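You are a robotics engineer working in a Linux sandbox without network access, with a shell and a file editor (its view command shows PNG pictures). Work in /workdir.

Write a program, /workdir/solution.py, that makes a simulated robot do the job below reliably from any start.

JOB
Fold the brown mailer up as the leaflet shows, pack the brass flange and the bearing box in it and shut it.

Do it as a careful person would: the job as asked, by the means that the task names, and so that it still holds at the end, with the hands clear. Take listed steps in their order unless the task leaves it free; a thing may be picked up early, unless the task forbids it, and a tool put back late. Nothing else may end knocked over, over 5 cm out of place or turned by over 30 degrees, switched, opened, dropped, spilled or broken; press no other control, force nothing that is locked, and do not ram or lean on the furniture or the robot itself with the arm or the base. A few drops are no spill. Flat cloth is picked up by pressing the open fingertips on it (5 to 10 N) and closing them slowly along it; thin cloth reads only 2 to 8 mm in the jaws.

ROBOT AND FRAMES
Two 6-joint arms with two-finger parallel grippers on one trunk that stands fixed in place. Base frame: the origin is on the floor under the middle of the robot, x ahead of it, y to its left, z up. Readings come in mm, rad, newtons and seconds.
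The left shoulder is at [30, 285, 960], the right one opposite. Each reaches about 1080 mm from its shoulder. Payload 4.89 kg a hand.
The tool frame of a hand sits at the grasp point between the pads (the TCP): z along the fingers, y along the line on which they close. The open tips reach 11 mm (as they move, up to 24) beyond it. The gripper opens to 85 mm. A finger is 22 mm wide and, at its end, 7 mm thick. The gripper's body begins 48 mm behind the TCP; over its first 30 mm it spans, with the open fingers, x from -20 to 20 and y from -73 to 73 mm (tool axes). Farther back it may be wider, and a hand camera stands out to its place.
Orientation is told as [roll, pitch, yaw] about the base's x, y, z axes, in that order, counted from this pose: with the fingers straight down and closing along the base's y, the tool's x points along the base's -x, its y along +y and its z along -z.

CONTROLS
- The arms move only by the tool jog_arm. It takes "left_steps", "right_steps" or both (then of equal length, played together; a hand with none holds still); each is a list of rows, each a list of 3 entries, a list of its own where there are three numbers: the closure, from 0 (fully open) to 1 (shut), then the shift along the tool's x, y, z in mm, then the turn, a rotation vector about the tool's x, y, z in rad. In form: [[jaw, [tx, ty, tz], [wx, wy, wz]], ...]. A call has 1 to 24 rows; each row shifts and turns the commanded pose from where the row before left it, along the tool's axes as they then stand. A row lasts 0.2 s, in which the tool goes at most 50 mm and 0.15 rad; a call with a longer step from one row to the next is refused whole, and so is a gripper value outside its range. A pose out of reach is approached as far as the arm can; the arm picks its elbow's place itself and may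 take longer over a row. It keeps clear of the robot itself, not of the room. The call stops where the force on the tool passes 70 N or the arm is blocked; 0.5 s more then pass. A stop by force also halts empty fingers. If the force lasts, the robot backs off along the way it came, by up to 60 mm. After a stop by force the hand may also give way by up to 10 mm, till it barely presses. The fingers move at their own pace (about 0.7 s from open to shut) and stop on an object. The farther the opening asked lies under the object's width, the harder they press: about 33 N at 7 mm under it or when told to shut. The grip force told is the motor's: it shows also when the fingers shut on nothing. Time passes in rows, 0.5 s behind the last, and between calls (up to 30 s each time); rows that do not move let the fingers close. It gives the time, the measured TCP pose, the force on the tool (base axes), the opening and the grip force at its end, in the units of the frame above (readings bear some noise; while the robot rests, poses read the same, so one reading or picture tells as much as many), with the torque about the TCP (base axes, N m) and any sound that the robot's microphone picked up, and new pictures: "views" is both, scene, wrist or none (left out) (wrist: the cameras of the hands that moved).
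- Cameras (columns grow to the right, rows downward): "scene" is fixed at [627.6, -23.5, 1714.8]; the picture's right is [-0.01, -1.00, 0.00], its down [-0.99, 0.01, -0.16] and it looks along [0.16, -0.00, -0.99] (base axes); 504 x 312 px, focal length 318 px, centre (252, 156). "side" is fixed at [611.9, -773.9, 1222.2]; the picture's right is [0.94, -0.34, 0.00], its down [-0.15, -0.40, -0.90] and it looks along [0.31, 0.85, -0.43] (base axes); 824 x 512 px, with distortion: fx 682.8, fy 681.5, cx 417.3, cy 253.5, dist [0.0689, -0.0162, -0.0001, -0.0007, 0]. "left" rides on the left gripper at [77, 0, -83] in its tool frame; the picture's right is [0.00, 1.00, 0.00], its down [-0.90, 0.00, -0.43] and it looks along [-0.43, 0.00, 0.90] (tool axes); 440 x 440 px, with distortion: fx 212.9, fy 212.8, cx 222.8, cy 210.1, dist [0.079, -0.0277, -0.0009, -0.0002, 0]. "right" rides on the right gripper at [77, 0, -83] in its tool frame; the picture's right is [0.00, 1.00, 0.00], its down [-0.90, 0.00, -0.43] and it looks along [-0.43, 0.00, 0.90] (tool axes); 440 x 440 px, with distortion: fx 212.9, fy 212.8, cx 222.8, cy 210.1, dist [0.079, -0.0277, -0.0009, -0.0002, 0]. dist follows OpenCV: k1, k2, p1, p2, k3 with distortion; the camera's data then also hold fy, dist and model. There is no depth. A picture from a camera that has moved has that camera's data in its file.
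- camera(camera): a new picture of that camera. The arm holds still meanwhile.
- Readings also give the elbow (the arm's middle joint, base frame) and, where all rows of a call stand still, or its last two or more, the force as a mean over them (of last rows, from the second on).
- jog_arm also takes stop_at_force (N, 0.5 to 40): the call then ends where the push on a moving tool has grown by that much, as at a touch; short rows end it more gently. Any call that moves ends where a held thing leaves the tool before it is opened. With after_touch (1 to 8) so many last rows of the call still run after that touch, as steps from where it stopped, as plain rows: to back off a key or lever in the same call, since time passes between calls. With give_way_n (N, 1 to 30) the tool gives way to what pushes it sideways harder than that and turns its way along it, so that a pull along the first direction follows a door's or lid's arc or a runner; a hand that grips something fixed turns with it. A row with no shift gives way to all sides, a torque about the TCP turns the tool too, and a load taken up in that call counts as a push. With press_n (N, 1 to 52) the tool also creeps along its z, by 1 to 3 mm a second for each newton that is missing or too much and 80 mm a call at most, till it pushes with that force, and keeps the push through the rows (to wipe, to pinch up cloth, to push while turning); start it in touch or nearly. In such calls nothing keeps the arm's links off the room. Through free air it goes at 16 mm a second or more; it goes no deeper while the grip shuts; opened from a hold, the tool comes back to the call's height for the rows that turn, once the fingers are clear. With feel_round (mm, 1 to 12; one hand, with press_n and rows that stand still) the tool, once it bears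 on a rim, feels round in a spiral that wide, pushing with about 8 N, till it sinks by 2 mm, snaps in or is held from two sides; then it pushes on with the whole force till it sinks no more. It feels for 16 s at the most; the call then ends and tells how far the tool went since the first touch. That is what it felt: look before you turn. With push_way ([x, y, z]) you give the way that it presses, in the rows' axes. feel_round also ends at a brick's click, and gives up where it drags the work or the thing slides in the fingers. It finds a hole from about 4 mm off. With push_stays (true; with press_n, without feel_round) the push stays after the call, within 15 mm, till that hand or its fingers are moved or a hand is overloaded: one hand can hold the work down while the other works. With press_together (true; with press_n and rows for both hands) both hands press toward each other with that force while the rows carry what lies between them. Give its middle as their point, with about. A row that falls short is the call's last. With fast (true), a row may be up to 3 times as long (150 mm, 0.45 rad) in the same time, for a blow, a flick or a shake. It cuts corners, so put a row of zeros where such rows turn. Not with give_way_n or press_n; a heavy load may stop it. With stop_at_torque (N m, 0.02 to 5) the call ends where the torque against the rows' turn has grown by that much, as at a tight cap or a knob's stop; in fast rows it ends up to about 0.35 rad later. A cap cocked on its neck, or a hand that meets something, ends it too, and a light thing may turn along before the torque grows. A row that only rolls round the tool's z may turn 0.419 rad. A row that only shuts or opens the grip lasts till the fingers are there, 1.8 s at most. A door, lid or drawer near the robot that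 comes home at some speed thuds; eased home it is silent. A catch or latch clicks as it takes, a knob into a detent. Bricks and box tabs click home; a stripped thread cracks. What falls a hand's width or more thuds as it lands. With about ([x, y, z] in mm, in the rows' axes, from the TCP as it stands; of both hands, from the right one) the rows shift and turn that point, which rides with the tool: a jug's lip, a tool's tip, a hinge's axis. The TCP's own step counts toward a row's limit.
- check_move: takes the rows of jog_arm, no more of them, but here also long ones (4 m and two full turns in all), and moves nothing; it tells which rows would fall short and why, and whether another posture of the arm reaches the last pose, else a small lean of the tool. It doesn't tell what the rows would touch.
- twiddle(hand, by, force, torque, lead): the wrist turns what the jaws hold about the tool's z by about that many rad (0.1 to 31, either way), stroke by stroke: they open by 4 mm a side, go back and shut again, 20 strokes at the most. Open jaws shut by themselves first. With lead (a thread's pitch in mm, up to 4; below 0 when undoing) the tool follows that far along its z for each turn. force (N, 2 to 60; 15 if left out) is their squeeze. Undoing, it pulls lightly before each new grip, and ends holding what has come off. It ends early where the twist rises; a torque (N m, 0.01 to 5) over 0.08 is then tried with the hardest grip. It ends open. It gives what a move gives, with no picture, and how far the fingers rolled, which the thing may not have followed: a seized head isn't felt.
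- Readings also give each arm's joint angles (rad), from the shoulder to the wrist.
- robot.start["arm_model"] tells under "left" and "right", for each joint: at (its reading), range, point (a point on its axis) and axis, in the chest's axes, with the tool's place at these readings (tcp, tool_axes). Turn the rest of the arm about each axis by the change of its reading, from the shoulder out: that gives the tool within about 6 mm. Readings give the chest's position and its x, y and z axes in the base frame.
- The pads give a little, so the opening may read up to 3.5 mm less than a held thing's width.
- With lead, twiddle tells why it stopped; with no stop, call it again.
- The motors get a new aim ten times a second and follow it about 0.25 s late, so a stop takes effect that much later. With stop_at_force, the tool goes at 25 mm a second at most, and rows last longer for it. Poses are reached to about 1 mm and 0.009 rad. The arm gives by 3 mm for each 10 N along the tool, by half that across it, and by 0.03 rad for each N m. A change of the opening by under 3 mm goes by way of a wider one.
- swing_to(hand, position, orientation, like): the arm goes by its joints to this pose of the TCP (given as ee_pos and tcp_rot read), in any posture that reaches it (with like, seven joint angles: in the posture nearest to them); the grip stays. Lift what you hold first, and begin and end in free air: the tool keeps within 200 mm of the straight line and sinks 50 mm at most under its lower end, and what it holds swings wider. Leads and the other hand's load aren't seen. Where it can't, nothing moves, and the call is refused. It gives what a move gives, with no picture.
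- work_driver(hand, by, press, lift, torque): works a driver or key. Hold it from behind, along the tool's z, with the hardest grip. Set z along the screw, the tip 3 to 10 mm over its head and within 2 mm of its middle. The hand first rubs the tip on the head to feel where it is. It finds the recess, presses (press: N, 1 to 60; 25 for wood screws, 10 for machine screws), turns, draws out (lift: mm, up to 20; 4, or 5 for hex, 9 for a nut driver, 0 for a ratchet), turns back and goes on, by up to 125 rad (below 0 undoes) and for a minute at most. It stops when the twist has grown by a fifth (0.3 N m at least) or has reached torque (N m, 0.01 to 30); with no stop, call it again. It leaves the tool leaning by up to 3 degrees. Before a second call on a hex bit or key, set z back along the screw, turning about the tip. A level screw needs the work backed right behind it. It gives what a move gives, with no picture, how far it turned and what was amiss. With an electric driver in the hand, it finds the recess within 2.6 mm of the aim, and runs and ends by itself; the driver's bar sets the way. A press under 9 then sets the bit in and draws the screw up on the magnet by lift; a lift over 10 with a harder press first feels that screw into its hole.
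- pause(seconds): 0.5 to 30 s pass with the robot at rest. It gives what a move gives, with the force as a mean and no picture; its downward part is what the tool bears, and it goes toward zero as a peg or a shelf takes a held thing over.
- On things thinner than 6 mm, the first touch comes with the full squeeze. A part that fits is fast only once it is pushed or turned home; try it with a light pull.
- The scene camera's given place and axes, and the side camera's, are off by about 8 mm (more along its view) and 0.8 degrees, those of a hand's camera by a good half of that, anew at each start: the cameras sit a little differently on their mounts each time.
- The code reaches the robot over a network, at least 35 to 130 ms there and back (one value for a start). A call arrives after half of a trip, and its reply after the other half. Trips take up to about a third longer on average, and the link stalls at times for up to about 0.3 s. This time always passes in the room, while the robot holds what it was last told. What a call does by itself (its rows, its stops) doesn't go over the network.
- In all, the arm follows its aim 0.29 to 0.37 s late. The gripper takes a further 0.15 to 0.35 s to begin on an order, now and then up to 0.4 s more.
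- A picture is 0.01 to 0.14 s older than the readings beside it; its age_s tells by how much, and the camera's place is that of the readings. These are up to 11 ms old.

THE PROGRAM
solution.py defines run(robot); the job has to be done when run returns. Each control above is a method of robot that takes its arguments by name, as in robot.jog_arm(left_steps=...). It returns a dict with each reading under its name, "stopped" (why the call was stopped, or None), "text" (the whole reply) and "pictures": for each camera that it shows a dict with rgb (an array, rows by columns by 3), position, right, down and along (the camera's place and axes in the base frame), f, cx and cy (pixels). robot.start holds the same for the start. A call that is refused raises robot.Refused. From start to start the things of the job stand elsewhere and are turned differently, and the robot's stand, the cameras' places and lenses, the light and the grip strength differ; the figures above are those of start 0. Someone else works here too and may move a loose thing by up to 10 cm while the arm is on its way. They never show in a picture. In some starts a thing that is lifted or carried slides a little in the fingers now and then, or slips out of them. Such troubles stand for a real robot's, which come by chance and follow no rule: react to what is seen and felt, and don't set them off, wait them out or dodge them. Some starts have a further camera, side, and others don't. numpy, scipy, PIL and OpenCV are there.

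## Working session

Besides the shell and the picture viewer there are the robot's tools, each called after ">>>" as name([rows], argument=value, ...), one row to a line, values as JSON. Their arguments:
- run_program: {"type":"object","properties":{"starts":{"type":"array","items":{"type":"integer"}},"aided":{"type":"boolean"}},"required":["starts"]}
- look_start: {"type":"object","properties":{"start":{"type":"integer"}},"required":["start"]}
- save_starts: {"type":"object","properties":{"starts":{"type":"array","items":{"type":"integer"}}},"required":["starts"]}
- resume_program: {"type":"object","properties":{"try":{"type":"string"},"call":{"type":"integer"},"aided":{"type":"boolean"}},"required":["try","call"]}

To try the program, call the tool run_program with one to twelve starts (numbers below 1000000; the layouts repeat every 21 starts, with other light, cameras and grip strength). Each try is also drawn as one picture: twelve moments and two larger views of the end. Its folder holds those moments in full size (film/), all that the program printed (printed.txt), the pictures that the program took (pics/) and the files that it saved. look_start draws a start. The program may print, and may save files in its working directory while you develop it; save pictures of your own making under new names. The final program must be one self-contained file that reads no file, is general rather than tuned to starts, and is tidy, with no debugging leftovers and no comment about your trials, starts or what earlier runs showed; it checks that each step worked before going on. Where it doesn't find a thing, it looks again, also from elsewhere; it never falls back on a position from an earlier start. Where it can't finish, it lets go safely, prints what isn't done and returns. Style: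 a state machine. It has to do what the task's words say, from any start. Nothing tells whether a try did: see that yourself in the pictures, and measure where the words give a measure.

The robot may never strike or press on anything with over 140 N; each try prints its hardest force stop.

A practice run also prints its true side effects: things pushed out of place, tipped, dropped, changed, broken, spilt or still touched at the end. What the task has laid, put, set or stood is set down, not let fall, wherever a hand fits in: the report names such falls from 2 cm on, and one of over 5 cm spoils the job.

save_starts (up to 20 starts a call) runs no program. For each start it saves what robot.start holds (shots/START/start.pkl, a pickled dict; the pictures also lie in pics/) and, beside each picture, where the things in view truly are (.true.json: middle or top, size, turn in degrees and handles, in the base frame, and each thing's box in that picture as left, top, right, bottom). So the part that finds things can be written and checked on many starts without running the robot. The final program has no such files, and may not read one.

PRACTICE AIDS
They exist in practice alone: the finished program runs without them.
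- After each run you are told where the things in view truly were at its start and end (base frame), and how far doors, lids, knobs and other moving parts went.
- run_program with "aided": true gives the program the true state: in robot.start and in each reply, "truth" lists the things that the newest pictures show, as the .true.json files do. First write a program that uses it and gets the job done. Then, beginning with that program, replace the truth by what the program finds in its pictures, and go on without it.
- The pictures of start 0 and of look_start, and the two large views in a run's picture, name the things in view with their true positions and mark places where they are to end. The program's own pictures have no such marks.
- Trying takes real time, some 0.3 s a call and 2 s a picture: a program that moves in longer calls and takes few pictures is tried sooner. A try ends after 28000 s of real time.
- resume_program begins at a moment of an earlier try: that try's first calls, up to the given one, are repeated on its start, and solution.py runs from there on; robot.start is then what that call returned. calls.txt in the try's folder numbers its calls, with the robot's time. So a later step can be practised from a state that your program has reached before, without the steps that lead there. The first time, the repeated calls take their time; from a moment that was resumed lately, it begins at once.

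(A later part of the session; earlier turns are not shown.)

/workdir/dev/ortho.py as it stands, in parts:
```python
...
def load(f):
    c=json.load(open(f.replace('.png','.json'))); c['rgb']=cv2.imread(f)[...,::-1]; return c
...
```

View /workdir/view/a.png

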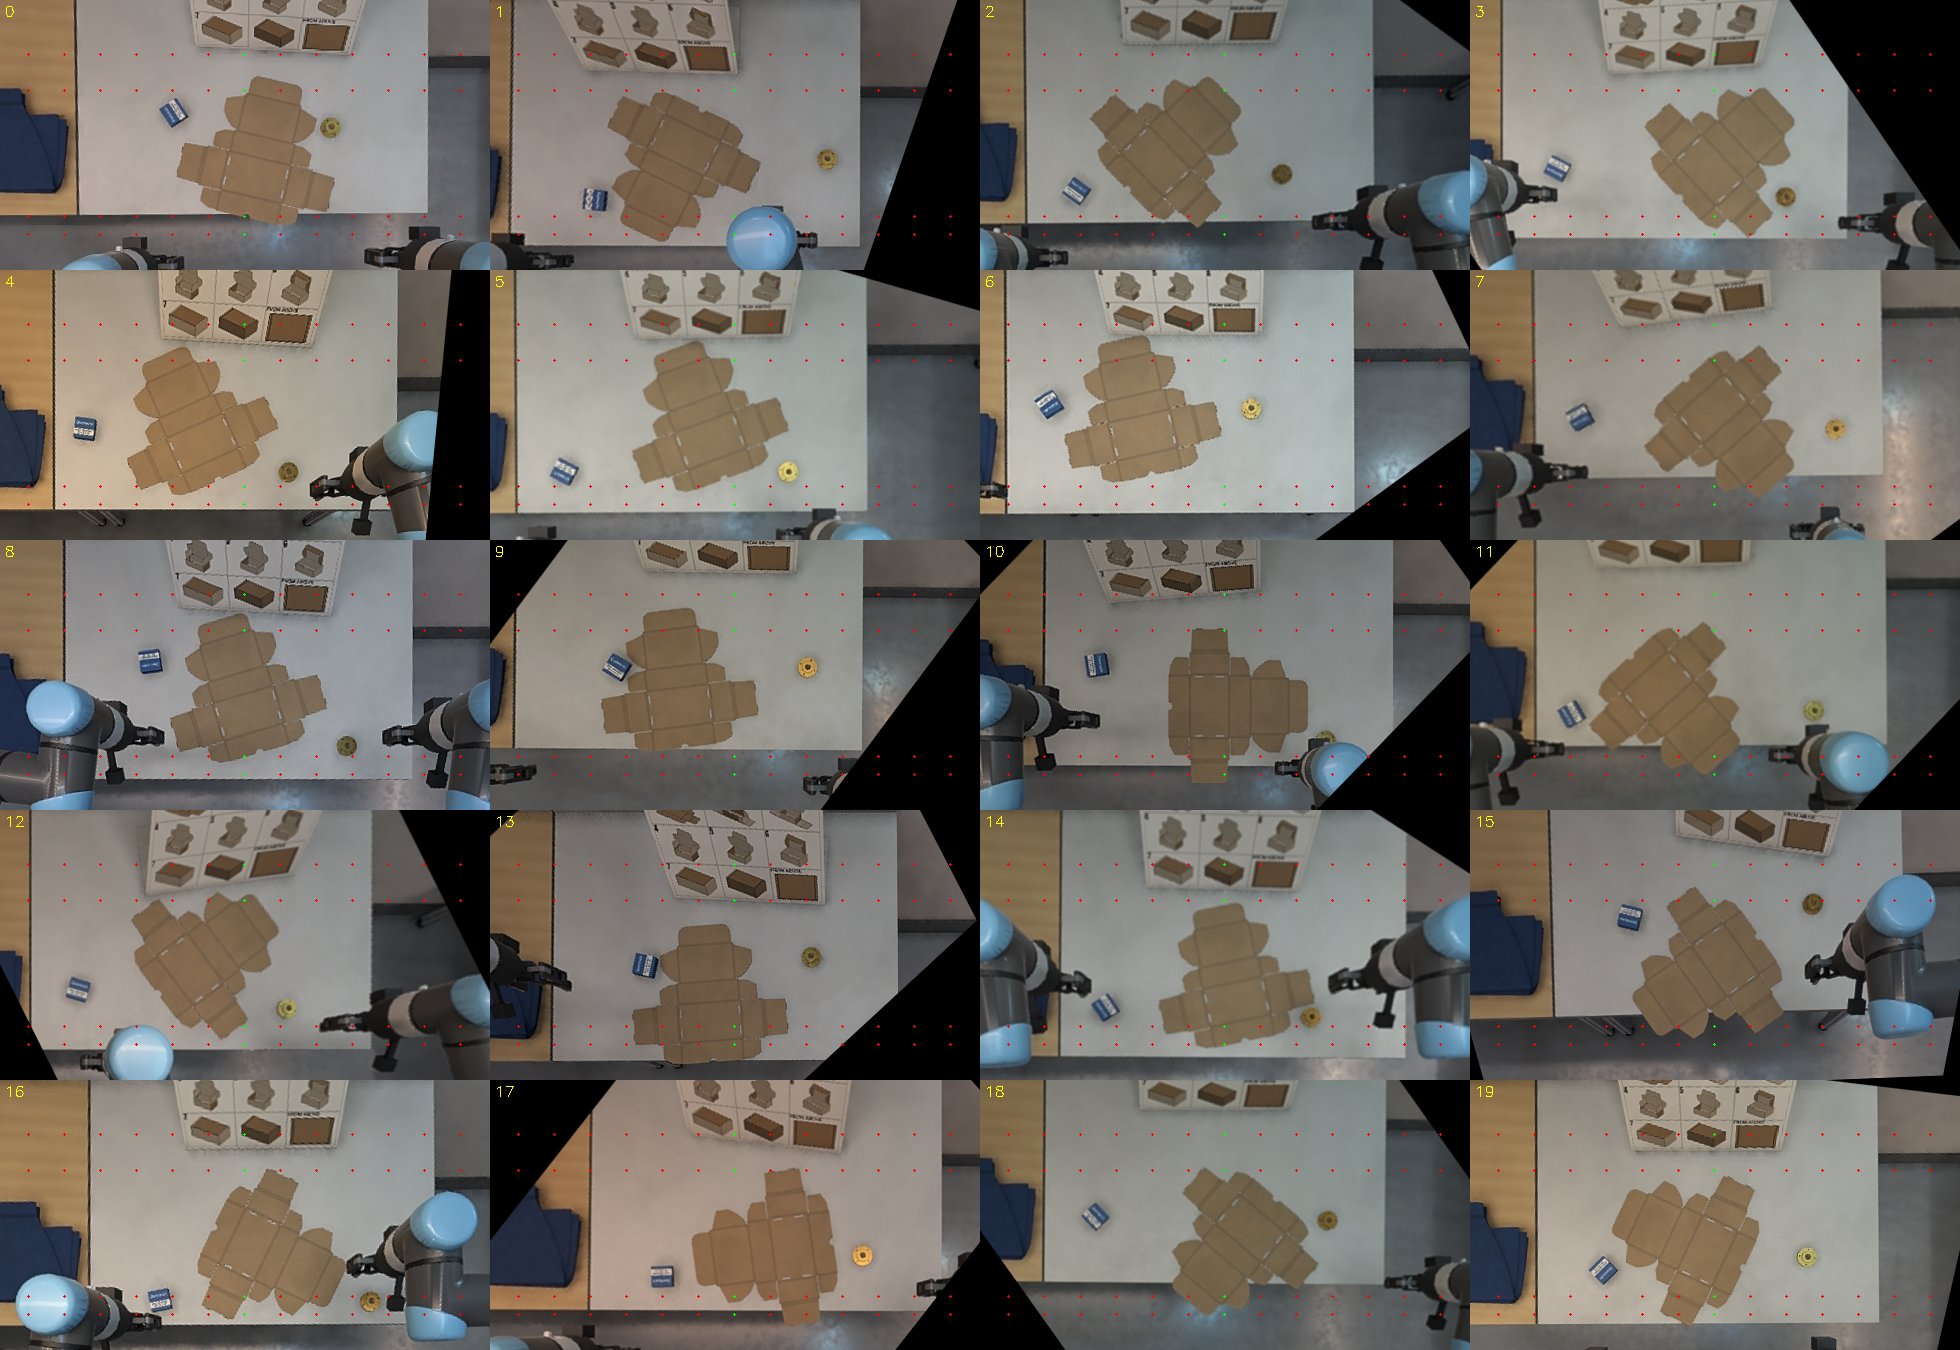

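```bash
cd /workdir && ls -la . dev runs shots | head -100 && cat dev/lib0.py
```

```text
.:
total 48
drwxr-xr-x  8 agent agent 4096 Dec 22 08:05 .
drwxr-xr-x 22 root  root  4096 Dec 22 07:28 ..
drwxr-xr-x  2 agent agent 4096 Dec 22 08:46 dev
drwxr-xr-x  2 agent agent 4096 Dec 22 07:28 pics
drwxr-xr-x 10 agent agent 4096 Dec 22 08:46 runs
drwxr-xr-x 22 agent agent 4096 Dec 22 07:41 shots
-rw-r--r--  1 agent agent 8921 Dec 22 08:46 solution.py
drwxr-xr-x  3 agent agent 4096 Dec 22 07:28 start0
drwxr-xr-x  2 agent agent 4096 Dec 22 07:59 view

dev:
total 64
drwxr-xr-x 2 agent agent 4096 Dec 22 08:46 .
drwxr-xr-x 8 agent agent 4096 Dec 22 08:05 ..
-rw-r--r-- 1 agent agent  956 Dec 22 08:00 e1.py
-rw-r--r-- 1 agent agent 2327 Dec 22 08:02 e2.py
-rw-r--r-- 1 agent agent 1809 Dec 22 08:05 e3.py
-rw-r--r-- 1 agent agent 2928 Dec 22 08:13 e4.py
-rw-r--r-- 1 agent agent 2647 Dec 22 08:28 e5.py
-rw-r--r-- 1 agent agent 2325 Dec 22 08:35 e6.py
-rw-r--r-- 1 agent agent 2452 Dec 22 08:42 e7.py
-rw-r--r-- 1 agent agent 3327 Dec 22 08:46 e8.py
-rw-r--r-- 1 agent agent  706 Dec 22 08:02 geo.py
-rw-r--r-- 1 agent agent 1702 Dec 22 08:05 kin.py
-rw-r--r-- 1 agent agent 5594 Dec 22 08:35 lib0.py
-rw-r--r-- 1 agent agent  868 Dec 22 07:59 mont.py
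-rw-r--r-- 1 agent agent 1297 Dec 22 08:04 ortho.py

runs:
total 40
drwxr-xr-x 10 agent agent 4096 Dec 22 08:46 .
drwxr-xr-x  8 agent agent 4096 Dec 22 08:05 ..
drwxr-xr-x  4 agent agent 4096 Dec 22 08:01 002_start0
drwxr-xr-x  4 agent agent 4096 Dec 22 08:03 003_start0
drwxr-xr-x  4 agent agent 4096 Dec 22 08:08 004_start0
drwxr-xr-x  4 agent agent 4096 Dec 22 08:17 005_start0
drwxr-xr-x  4 agent agent 4096 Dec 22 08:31 006_start0
drwxr-xr-x  4 agent agent 4096 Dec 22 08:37 007_start0
drwxr-xr-x  4 agent agent 4096 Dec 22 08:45 008_start8
drwxr-xr-x  4 agent agent 4096 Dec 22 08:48 009_start8

shots:
total 88
drwxr-xr-x 22 agent agent 4096 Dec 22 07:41 .
drwxr-xr-x  8 agent agent 4096 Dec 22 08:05 ..
drwxr-xr-x  3 agent agent 4096 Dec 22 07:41 0
drwxr-xr-x  3 agent agent 4096 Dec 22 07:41 1
drwxr-xr-x  3 agent agent 4096 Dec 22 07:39 10
drwxr-xr-x  3 agent agent 4096 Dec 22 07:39 11
drwxr-xr-x  3 agent agent 4096 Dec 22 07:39 12
drwxr-xr-x  3 agent agent 4096 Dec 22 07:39 13
drwxr-xr-x  3 agent agent 4096 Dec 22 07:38 14
drwxr-xr-x  3 agent agent 4096 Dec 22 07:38 15
drwxr-xr-x  3 agent agent 4096 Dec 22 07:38 16
drwxr-xr-x  3 agent agent 4096 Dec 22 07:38 17
drwxr-xr-x  3 agent agent 4096 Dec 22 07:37 18
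drwxr-xr-x  3 agent agent 4096 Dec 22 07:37 19
drwxr-xr-x  3 agent agent 4096 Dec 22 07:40 2
drwxr-xr-x  3 agent agent 4096 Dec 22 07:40 3
drwxr-xr-x  3 agent agent 4096 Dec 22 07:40 4
drwxr-xr-x  3 agent agent 4096 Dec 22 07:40 5
drwxr-xr-x  3 agent agent 4096 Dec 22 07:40 6
drwxr-xr-x  3 agent agent 4096 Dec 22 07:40 7
drwxr-xr-x  3 agent agent 4096 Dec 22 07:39 8
drwxr-xr-x  3 agent agent 4096 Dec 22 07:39 9
import math
import numpy as np
import cv2
from scipy.spatial.transform import Rotation as Rot

R_DOWN = np.diag([-1.0, 1.0, -1.0])
def V(*a): return np.array(a, float)
def unit(v):
    v = np.asarray(v, float); return v / np.linalg.norm(v)
def rot(axis, deg): return Rot.from_rotvec(unit(axis) * math.radians(deg)).as_matrix()
def rpy2R(r): return Rot.from_euler('xyz', r).as_matrix() @ R_DOWN
def R2rpy(R): return Rot.from_matrix(R @ R_DOWN.T).as_euler('xyz')

class Rig:
    def __init__(s, robot):
        s.r = robot; s.last = robot.start; s.cmd = {}; s.jaw = {}
        for h in ('left', 'right'):
            s.cmd[h] = s.pose(h); s.jaw[h] = float(np.clip(1 - s.last[h + '_grip_width'] / 85, 0, 1))
        s.n = 0
    def pose(s, h): return V(*s.last[h + '_ee_pos']), rpy2R(s.last[h + '_tcp_rot'])
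    def force(s, h): return V(*s.last[h + '_contact_force'])
    def take(s, r):
        s.last = r; return r
    def move(s, step=45, turn=0.14, views='none', hold=0, **kw):
        opts = {k: v for k, v in kw.items() if k not in ('left', 'right')}
        paths = {h: kw[h] for h in ('left', 'right') if h in kw}
        N = len(next(iter(paths.values())))
        rows = {h: [] for h in paths}; cur = {h: (*s.cmd[h], s.jaw[h]) for h in paths}; poses = {h: [] for h in paths}
        for i in range(N):
            n = 1; tg = {}
            for h in paths:
                p, R, j = paths[h][i]
                p = cur[h][0] if p is None else np.asarray(p, float); R = cur[h][1] if R is None else R; j = cur[h][2] if j is None else j
                w = Rot.from_matrix(cur[h][1].T @ R).as_rotvec(); tg[h] = (p, R, j, w)
                n = max(n, math.ceil(np.linalg.norm(p - cur[h][0]) / step - 1e-6), math.ceil(np.linalg.norm(w) / turn - 1e-6))
            for h in paths:
                p, R, j, w = tg[h]; p0, R0, j0 = cur[h]
                for k in range(n):
                    Rk = R0 @ Rot.from_rotvec(w * k / n).as_matrix()
                    rows[h].append([float(j), (Rk.T @ (p - p0) / n).tolist(), (w / n).tolist()])
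                    poses[h].append((p0 + (p - p0) * (k + 1) / n, R0 @ Rot.from_rotvec(w * (k + 1) / n).as_matrix()))
                cur[h] = (p, R, j)
        for h in paths:
            for k in range(hold):
                rows[h].append([float(cur[h][2]), [0, 0, 0], [0, 0, 0]]); poses[h].append(cur[h][:2])
        M = len(next(iter(rows.values())))
        for a in range(0, M, 24):
            b = min(a + 24, M)
            r = s.take(s.r.jog_arm(**{h + '_steps': rows[h][a:b] for h in paths}, views=views if b == M else 'none', **opts))
            for h in paths:
                s.jaw[h] = rows[h][b - 1][0]; s.cmd[h] = poses[h][b - 1]
            if r['stopped']:
                if 'as was asked' not in r['stopped']: print('STOPPED', r['stopped'])
                for h in paths: s.cmd[h] = s.pose(h)
                break
        return r
    def rep(s, tag=''):
        o = f"{tag} t={s.last['clock']:.1f}"
        for h in ('left', 'right'):
            p, R = s.pose(h)
            o += f" | {h[0]} p={np.round(p,1)} e={np.round(p-s.cmd[h][0],1)} a={np.degrees(Rot.from_matrix(R@s.cmd[h][1].T).magnitude()):.1f} F={s.force(h)} w={s.last[h+'_grip_width']}"
        print(o)

def tip_len(jaw): return 10.9 + math.sqrt(57.15 ** 2 - (42.5 * (1 - jaw) - 5.44) ** 2) - 43.46
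def frame(z, x):
    z = unit(z); x = unit(np.asarray(x, float) - z * np.dot(x, z)); return np.stack([x, np.cross(z, x), z], 1)
class Box:
    def __init__(s, c, yaw):
        s.c = V(c[0], c[1], 740); s.yaw = yaw; s.Q = rot([0, 0, 1], yaw)
    def P(s, *p): return s.c + s.Q @ V(*p)
    def way(s, p, z, x, jaw=1, off=(0, 0, 0)):
        R = s.Q @ frame(z, x)
        return (s.P(*p) - R @ (V(0, 0, tip_len(jaw)) + V(*off)), R, jaw)
TR = {}
def look(g, tag='', cams=('side',)):
    seen = {}
    for c in cams:
        r = g.r.camera(camera=c)
        for t in r.get('truth', []): seen[t['name'].replace('brown mailer', '').strip()] = t
    TR.update(seen)
    m = seen.get('')
    ab = lambda n: ''.join(w[0] for w in n.split()) + ('g' if n.endswith('wing') else '')
    print(' ', tag, f"t={g.last['clock']:.0f}", (m['centre'], m['yaw'], m['tilt']) if m else None, ' '.join(f"{ab(n)}={t['now']:.0f}" for n, t in sorted(seen.items()) if 'now' in t and abs(t['now']) > 1))
    return seen
def rep1(g, h, tag='', B=None):
    p, R = g.pose(h); Q = np.eye(3) if B is None else B.Q
    tp = p + R[:, 2] * tip_len(1 - min(g.last[h + '_grip_width'], 85) / 85)
    if B is not None: tp = Q.T @ (tp - B.c)
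    F = V(*g.last.get(h + '_mean force', g.last[h + '_contact_force']))
    print(f"{tag} {h[0]} tip={np.round(tp,1)} e={np.round(Q.T@(p-g.cmd[h][0]),1)} F={np.round(Q.T@F,1)} w={g.last[h+'_grip_width']}", g.last.get('sound', ''))
def boxnow(g, tag=''):
    m = look(g, tag, ('scene',))['']
    return Box(m['centre'], m['yaw'])
def touch(g, h, p, R, j, f=3, step=2):
    p0 = g.cmd[h][0]; d = unit(p - p0)
    r = g.move(**{h: [(p, R, j)]}, step=step, stop_at_force=f)
    if r['stopped']: g.cmd[h] = (p0 + d * np.dot(g.pose(h)[0] - p0, d), R)
    return bool(r['stopped'])
np.set_printoptions(suppress=True, precision=2)
def swing(g, h, p, R):
    r = g.take(g.r.swing_to(hand=h, position=list(map(float, p)), orientation=R2rpy(R).tolist(), like=g.last[h + '_joint angles']))
    g.cmd[h] = (np.array(p, float), R)
    return r
def err(g, tag=''):
    print(tag, f"t={g.last['clock']:.1f}", *[f"{h[0]} {np.round(g.pose(h)[0]-g.cmd[h][0],1)} {np.round(Rot.from_matrix(g.pose(h)[1]@g.cmd[h][1].T).as_rotvec()*1000)} Fz={g.force(h)[2]}" for h in ('left', 'right')])
```

```bash
cd /workdir && cat dev/kin.py dev/ortho.py dev/mont.py dev/geo.py dev/e8.py; ls runs/009 runs/009/* | head -60
```

```text
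import pickle, numpy as np
from lib0 import *
S=pickle.load(open('/workdir/shots/0/start.pkl','rb'))
IDX=[0,1,3,4,5,6]
class Arm:
    def __init__(s,h):
        m=S['arm_model'][h]; s.at=np.array(m['at'])[IDX]; s.pt=np.array(m['point'])[IDX]+V(0,0,960); s.ax=np.array([unit(a) for a in np.array(m['axis'])[IDX]])
        s.rng=np.array(m['range'])[IDX]; s.tcp=V(*m['tcp'])+V(0,0,960); s.R=np.array(m['tool_axes']).T
    def fk(s,q):
        R=np.eye(3); t=np.zeros(3); P=[];A=[]
        for i in range(6):
            P.append(R@s.pt[i]+t); A.append(R@s.ax[i])
            Ri=cv2.Rodrigues(s.ax[i]*(q[i]-s.at[i]))[0]
            t=t+R@(s.pt[i]-Ri@s.pt[i]); R=R@Ri
        return R@s.tcp+t,R@s.R,np.array(P),np.array(A)
    def ik(s,p,R,q=None):
        q=s.at.copy() if q is None else q.copy()
        for it in range(100):
            p1,R1,P,A=s.fk(q)
            e=np.r_[p-p1,300*cv2.Rodrigues(R@R1.T)[0].ravel()]
            n=np.linalg.norm(e)
            if n<0.1: break
            if n>60: e*=60/n
            J=np.vstack([np.cross(A,p1-P).T,300*A.T])
            q+=J.T@np.linalg.solve(J@J.T+100*np.eye(6),e)
        return q,n
if __name__=='__main__':
    L=Arm('left')
    print(L.fk(np.array([-0.122,-0.202,2.349,2.03,1.576,-0.126]))[0])
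    for p,R in [(V(818,59.5,835.7),rpy2R([0,0.302,-0.22])),(V(805,26.5,830),rpy2R([0,0.3,-0.22])),(V(1050.9,70.3,1080.5),rpy2R([0,-0.96,0])),(V(800,0,764),R_DOWN)]:
        q,n=L.ik(p,R); print(np.degrees(q).round(),n)
    for y in (0,100,200,-100):
      for tilt in (0,20,45):
        for x in range(700,1200,10):
            q,n=L.ik(V(x,y,770),rot([0,1,0],-tilt)@R_DOWN)
            if n>1 or q[2]<0.3: print('y',y,'tilt',tilt,'max x',x-10); break
import json, cv2, numpy as np
def load(f):
    c=json.load(open(f.replace('.png','.json'))); c['rgb']=cv2.imread(f)[...,::-1]; return c
def project(c,P):
    d=P-np.array(c['position']); z=d@np.array(c['along']); x=d@np.array(c['right'])/z; y=d@np.array(c['down'])/z
    if 'dist' in c:
        k1,k2,p1,p2,k3=c['dist']; r=x*x+y*y; r=np.minimum(r,3); s=1+k1*r+k2*r*r+k3*r**3
        x,y=x*s+2*p1*x*y+p2*(r+2*x*x), y*s+p1*(r+2*y*y)+2*p2*x*y
    return np.stack([c['f']*x+c['cx'],c.get('fy',c['f'])*y+c['cy']],-1)
def ortho(c,ctr,yaw,x0,x1,y0,y1,s,z=743):
    a=np.radians(yaw); X,Y=np.meshgrid(np.arange(x0,x1,1/s),np.arange(y1,y0,-1/s))
    P=np.stack([ctr[0]+X*np.cos(a)-Y*np.sin(a),ctr[1]+X*np.sin(a)+Y*np.cos(a),X*0+z],-1)
    uv=project(c,P).astype(np.float32)
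    im=cv2.remap(np.ascontiguousarray(c['rgb'][...,::-1]),uv[...,0],uv[...,1],cv2.INTER_CUBIC)
    for x in range(-300,301,20):
        if x0<x<x1: cv2.line(im,(int((x-x0)*s),0),(int((x-x0)*s),10),(0,255,255)); cv2.putText(im,str(x),(int((x-x0)*s)-12,22),0,0.4,(0,255,255))
        if y0<x<y1: cv2.line(im,(0,int((y1-x)*s)),(10,int((y1-x)*s)),(0,255,255)); cv2.putText(im,str(x),(12,int((y1-x)*s)+4),0,0.4,(0,255,255))
        for y in range(-300,301,20): cv2.circle(im,(int((x-x0)*s),int((y1-y)*s)),1,(0,255,255),-1)
    return im
import sys, cv2, numpy as np
def montage(files, out, cols=4, scale=1.0, labels=None):
    ims=[]
    for i,f in enumerate(files):
        im=cv2.imread(f) if isinstance(f,str) else f
        if scale!=1: im=cv2.resize(im,None,fx=scale,fy=scale,interpolation=cv2.INTER_AREA if scale<1 else cv2.INTER_CUBIC)
        im=im.copy()
        lab=labels[i] if labels else (f.split('/')[-1] if isinstance(f,str) else str(i))
        cv2.putText(im,str(lab),(4,16),0,0.5,(0,255,255),1)
        ims.append(im)
    H=max(i.shape[0] for i in ims);W=max(i.shape[1] for i in ims)
    rows=(len(ims)+cols-1)//cols
    o=np.zeros((rows*H,cols*W,3),np.uint8)
    for k,im in enumerate(ims):
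        r,c=divmod(k,cols);o[r*H:r*H+im.shape[0],c*W:c*W+im.shape[1]]=im
    cv2.imwrite(out,o)
if __name__=='__main__':
    montage(sys.argv[4:],sys.argv[1],int(sys.argv[2]),float(sys.argv[3]))
import json, glob, numpy as np, collections
D=collections.defaultdict(list)
for i in range(20):
    T={}
    for f in glob.glob(f'shots/{i}/pics/*.true.json'):
        for t in json.load(open(f))['things']: T[t['name']]=t
    m=T['brown mailer']; c=np.array(m['centre']); a=np.radians(m['yaw'])
    Q=np.array([[np.cos(a),np.sin(a),0],[-np.sin(a),np.cos(a),0],[0,0,1]])
    for n,t in T.items():
        if 'pivot' in t:
            D[n].append(np.r_[Q@(np.array(t['pivot'])-c),Q@(np.array(t['centre'])-c),Q@(np.array(t.get('handles',[c])[0])-c),Q@t['axis'],t['shut_open']])
np.set_printoptions(precision=1,suppress=True,linewidth=200)
for n in sorted(D): print(n[13:].ljust(20),len(D[n]),np.mean(D[n],0))
def run(robot):
    g = Rig(robot)
    B = boxnow(g)
    swing(g, 'left', V(600, 200, 900), R_DOWN)
    swing(g, 'right', V(600, -300, 900), R_DOWN)
    # slots
    t = math.radians(35); jaw = 1 - 50 / 85
    def hook(B, x, z): return B.way((x, 0, z), (math.sin(t), 0, -math.cos(t)), (1, 0, 0), jaw, off=(-11, 0, 0))
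    def hook(B, x, z): return B.way((x, 0, z), (math.sin(t), 0, -math.cos(t)), (-1, 0, 0), jaw, off=(11, 0, 0))
    g.move(left=[hook(B, -81, 60), hook(B, -81, 10)], hold=2); g.move(left=[hook(B, -81, 1)], step=3, hold=2); rep1(g, 'left', 'slot', B)
    g.move(left=[hook(B, -81, -3)], step=3, hold=2); rep1(g, 'left', 'slot', B)
    print('corner', B.Q.T @ (g.pose('left')[0] - hook(B, -81, 0)[0]))
    B0 = B
    for d in ((0, 30, 0), (30, 30, 0), (0, 0, 0), (0, 0, -20)):
        B2 = Box(B0.c + V(d[0], d[1], 0), B0.yaw + d[2])
        g.move(left=[hook(B2, -81, -3)], step=8, turn=0.05); rep1(g, 'left', 'moved', B2); boxnow(g, str((B2.c, B2.yaw)))
    g.move(left=[hook(B2, -81, 20)]); g.move(left=[hook(B2, -81, 80)])
    B = boxnow(g)
    # two-hand twist
    c = B.P(0, 50, 0)
    def tw(a, z):
        o = {}
        for h, s in (('left', 1), ('right', -1)):
            d = rot([0, 0, 1], a) @ V(0, s, 0); R = frame(V(0, -s * 0.3, -1), (-1, 0, 0))
            o[h] = (c + 85 * d + V(0, 0, z) - R[:, 2] * 24, R, 1)
        return o
    def go(L, **k): g.move(left=[o['left'] for o in L], right=[o['right'] for o in L], **k)
    go([tw(-30, 70), tw(-30, 12)]); go([tw(-30, -1)], step=4)
    go([tw(a, -1) for a in range(-25, 31, 5)]); err(g, 'twist'); go([tw(30, 20), tw(30, 70)])
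    B = boxnow(g)
    zl = (0.6, -0.3, -1)
    g.move(left=[B.way((-40, 0, 60), zl, (0, -1, 0)), B.way((-40, 0, 12), zl, (0, -1, 0))])
    g.move(left=[B.way((-42, 2, -8), zl, (0, -1, 0))], step=3, hold=3); rep1(g, 'left', 'hold', B)
    def w(y, z, tilt=6):
        zz = (0, math.sin(math.radians(tilt)), -math.cos(math.radians(tilt))); R = frame(zz, (1, 0, 0))
        return B.way((60, y, z), zz, (1, 0, 0), 0, off=(0, -42.5 * np.sign(R[1, 1]), 0))
    def arc(a, pen):
        t = math.radians(a)
        return w(-54.1 - (59 - pen) * math.cos(t) - 1.5 * math.sin(t), 0.5 + 59 * math.sin(t))
    for pen, da in ((2, 5), (4, 5), (4, 15), (8, 10)):
        g.move(right=[w(-122, 60)], hold=2); B = boxnow(g)
        g.move(right=[w(-122, 8)]); g.move(right=[w(-122, 0.5), arc(0, pen)], step=3); rep1(g, 'right', f'pen {pen}', B)
        g.move(right=[arc(a, pen) for a in range(da, 31, da)]); rep1(g, 'right', 'lifted', B)
        if look(g)['front wall']['now'] > 10: break
        g.move(right=[w(-122, 30)])
    else: return
    L = 59
    def arc(a):
        t = math.radians(a)
        if a <= 90: return w(-54.1 - (L - 3) * math.cos(t) - 1.5 * math.sin(t), 1 + L * math.sin(t) - max(0, a - 45) / 45 * 12)
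        return w(-54.1 - 46 * math.cos(t) - 1.5 * math.sin(t), 1.5 + 46 * math.sin(t) - 1.5 * math.cos(t))
    g.move(right=[arc(a) for a in range(35, 91, 5)]); rep1(g, 'right', 'a=90', B)
    for top in (90, 105, 120, 135):
        g.move(right=[arc(a) for a in range(90, top + 1, 5)], step=5, hold=3); rep1(g, 'right', f'a={top}', B); look(g, 'held')
        g.move(right=[arc(a) for a in range(top, 89, -5)] + [w(-100, 47)], step=5, hold=3); look(g, 'free')
    robot.pause(seconds=30); look(g, 'later')ls: cannot access 'runs/009': No such file or directory
ls: cannot access 'runs/009/*': No such file or directory
```

View /workdir/start0/pics/000_side.png

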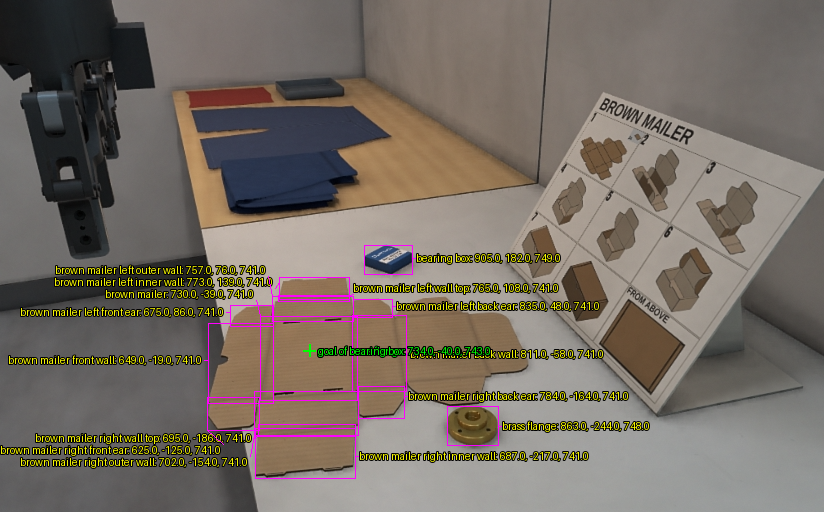

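View /workdir/start0/pics/000_scene.png

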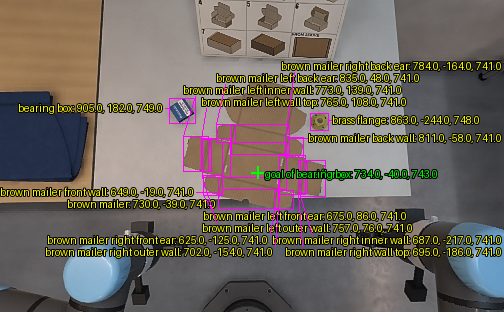

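```bash
cd /workdir && cat shots/0/pics/000_side.true.json | python3 -c "
import json,sys
d=json.load(sys.stdin)
print(d.keys())
for t in d['things']: print(t)
" | cut -c1-330; ls runs/009_start8 runs/009_start8/film; cat runs/009_start8/printed.txt | tail -30
```

```text
dict_keys(['time_s', 'things'])
{'name': 'brown mailer', 'centre': [730.0, -39.0, 741.0], 'size': [176.0, 108.0, 3.0], 'yaw': -104.0, 'tilt': 0, 'foot_top_z': [740.0, 743.0], 'box': [260, 316, 357, 400]}
{'name': 'brass flange', 'centre': [863.0, -244.0, 748.0], 'size': [54.0, 54.0, 17.0], 'yaw': -62.0, 'tilt': 0, 'foot_top_z': [740.0, 757.0], 'box': [447, 406, 498, 445]}
{'name': 'brown mailer inside', 'top': [734.0, -40.0, 743.0], 'size': [132.0, 81.0], 'yaw': -104.0}
{'name': 'bearing box', 'centre': [905.0, 182.0, 749.0], 'size': [56.0, 56.0, 18.0], 'yaw': 33.0, 'tilt': 0, 'foot_top_z': [740.0, 758.0], 'box': [364, 245, 412, 274]}
{'name': 'brown mailer left front ear', 'centre': [675.0, 86.0, 741.0], 'handles': [[683.0, 103.0, 741.0]], 'moves': 'turns', 'axis': [0.97, -0.23, 0.0], 'pivot': [668.0, 63.0, 741.0], 'now': -0.0, 'shut_open': [90.0, 0.0], 'box': [230, 305, 273, 326]}
{'name': 'brown mailer front wall', 'centre': [649.0, -19.0, 741.0], 'moves': 'turns', 'axis': [0.23, 0.97, 0.0], 'pivot': [677.0, -26.0, 741.0], 'now': -0.0, 'shut_open': [90.0, 0.0], 'box': [208, 323, 273, 403]}
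{'name': 'brown mailer left wall top', 'centre': [765.0, 108.0, 741.0], 'moves': 'turns', 'axis': [0.97, -0.23, 0.0], 'pivot': [764.0, 104.0, 741.0], 'now': 0.0, 'shut_open': [90.0, 0.0], 'box': [278, 295, 349, 301]}
{'name': 'brown mailer left inner wall', 'centre': [773.0, 139.0, 741.0], 'handles': [[778.0, 160.0, 741.0]], 'moves': 'turns', 'axis': [0.97, -0.23, 0.0], 'pivot': [766.0, 111.0, 741.0], 'now': 0.0, 'shut_open': [90.0, 0.0], 'box': [279, 277, 349, 299]}
{'name': 'brown mailer left outer wall', 'centre': [757.0, 76.0, 741.0], 'moves': 'turns', 'axis': [0.97, -0.23, 0.0], 'pivot': [750.0, 47.0, 741.0], 'now': -0.0, 'shut_open': [90.0, 0.0], 'box': [272, 296, 353, 321]}
{'name': 'brown mailer right inner wall', 'centre': [687.0, -217.0, 741.0], 'handles': [[682.0, -238.0, 741.0]], 'moves': 'turns', 'axis': [-0.97, 0.23, 0.0], 'pivot': [694.0, -189.0, 741.0], 'now': 0.0, 'shut_open': [90.0, 0.0], 'box': [255, 428, 355, 478]}
{'name': 'brown mailer right wall top', 'centre': [695.0, -186.0, 741.0], 'moves': 'turns', 'axis': [-0.97, 0.23, 0.0], 'pivot': [695.0, -182.0, 741.0], 'now': 0.0, 'shut_open': [90.0, 0.0], 'box': [258, 424, 355, 436]}
{'name': 'brown mailer right front ear', 'centre': [625.0, -125.0, 741.0], 'handles': [[624.0, -144.0, 741.0]], 'moves': 'turns', 'axis': [-0.97, 0.23, 0.0], 'pivot': [628.0, -102.0, 741.0], 'now': -0.0, 'shut_open': [90.0, 0.0], 'box': [207, 397, 259, 430]}
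{'name': 'brown mailer right outer wall', 'centre': [702.0, -154.0, 741.0], 'moves': 'turns', 'axis': [-0.97, 0.23, 0.0], 'pivot': [709.0, -125.0, 741.0], 'now': -0.0, 'shut_open': [90.0, 0.0], 'box': [254, 391, 358, 435]}
{'name': 'brown mailer left back ear', 'centre': [835.0, 48.0, 741.0], 'handles': [[836.0, 66.0, 741.0]], 'moves': 'turns', 'axis': [0.97, -0.23, 0.0], 'pivot': [832.0, 24.0, 741.0], 'now': 0.0, 'shut_open': [90.0, 0.0], 'box': [353, 299, 392, 317]}
{'name': 'brown mailer right back ear', 'centre': [784.0, -164.0, 741.0], 'handles': [[776.0, -181.0, 741.0]], 'moves': 'turns', 'axis': [-0.97, 0.23, 0.0], 'pivot': [792.0, -141.0, 741.0], 'now': 0.0, 'shut_open': [90.0, 0.0], 'box': [358, 386, 404, 418]}
{'name': 'brown mailer back wall', 'centre': [811.0, -58.0, 741.0], 'moves': 'turns', 'axis': [-0.23, -0.97, 0.0], 'pivot': [782.0, -51.0, 741.0], 'now': -0.0, 'shut_open': [90.0, 0.0], 'box': [352, 315, 406, 391]}
runs/009_start8:
calls.txt
film
film.png
pics
printed.txt
solution.py

runs/009_start8/film:
00_0s.png
01_6s.png
02_11s.png
03_15s.png
04_20s.png
05_30s.png
06_40s.png
07_46s.png
08_54s.png
09_62s.png
10_64s.png
11_70s.png
corner [-0.91  0.97  0.38]
moved l tip=[-70.4  -1.2   6.8] e=[ 1.5 -1.2  3.4] F=[ 2.8 -0.4  8.3] w=50.5 
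  (array([761.,  19., 740.]), -74.0) t=11 ([759.0, 15.0, 741.0], -74.0, 0) 
moved l tip=[-71.5  -3.    6.5] e=[ 0.6 -2.9  3.1] F=[-0.6 -3.1  6. ] w=50.9 
  (array([791.,  19., 740.]), -74.0) t=13 ([780.0, 14.0, 741.0], -74.0, 0) 
moved l tip=[-74.1   4.    7.4] e=[-2.   3.7  3.9] F=[-2.6  4.3 11. ] w=51.3 
  (array([761., -11., 740.]), -74.0) t=15 ([769.0, -6.0, 741.0], -73.0, 0) 
moved l tip=[-70.9  -0.    6.9] e=[1.1 0.  3.4] F=[ 2.6 -3.4 11.8] w=51.3 
  (array([761., -11., 740.]), -94.0) t=18 ([771.0, -8.0, 741.0], -82.0, 0) 
STOPPED stopped in row 1 (left hand): the held thing left the tool; the commanded pose is now the measured one
   t=20 ([771.0, -8.0, 742.0], -82.0, 0) 
twist t=28.5 l [1.8 2.5 4.5] [-6. -7. -0.] Fz=8.8 r [-1.7 -1.2  4.4] [2. 2. 4.] Fz=11.6
   t=30 ([775.0, -29.0, 742.0], -53.0, 0) 
hold l tip=[-39.8   1.2   5.1] e=[ 1.8 -0.7 12.8] F=[-3.1 -9.  27.9] w=0.0 
   t=40 ([775.0, -29.0, 741.0], -53.0, 0) 
pen 2 r tip=[ 59.1 -69.7   4.6] e=[-0.9 -0.8 -0.3] F=[ 0.1 -1.3  0.9] w=85.4 
lifted r tip=[ 59.4 -60.6  33.6] e=[-0.6  1.3 -0.8] F=[0.7 0.2 0.5] w=85.4 
   t=46 ([775.0, -29.0, 741.0], -53.0, 0) fw=1
   t=48 ([775.0, -29.0, 741.0], -53.0, 0) fw=1
pen 4 r tip=[ 59.5 -68.    4.3] e=[-0.5 -1.1 -0.6] F=[ 0.  -6.3  2.5] w=85.4 
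lifted r tip=[ 60.4 -60.7  33.5] e=[ 0.4 -0.4 -0.9] F=[0.2 0.2 1.2] w=85.1 
   t=54 ([776.0, -28.0, 741.0], -52.0, 0) 
   t=56 ([776.0, -28.0, 741.0], -52.0, 0) 
pen 4 r tip=[ 59.6 -69.2   4.1] e=[-0.4 -2.2 -0.8] F=[ 2.1 -8.9  4.7] w=85.4 
lifted r tip=[ 59.3 -59.9  32.1] e=[-0.7  0.3 -2.3] F=[ 0.3 -1.2 -0.3] w=85.3 
   t=61 ([778.0, -27.0, 741.0], -51.0, 0) 
   t=64 ([778.0, -27.0, 741.0], -51.0, 0) 
pen 8 r tip=[ 60.6 -66.2   4.1] e=[ 0.6 -3.2 -0.8] F=[  4.8 -12.5   4.1] w=85.6 
lifted r tip=[ 58.8 -56.9  33.6] e=[-1.2 -0.1 -0.8] F=[1. 1. 0.] w=85.2 
   t=69 ([780.0, -25.0, 741.0], -50.0, 0) 
```

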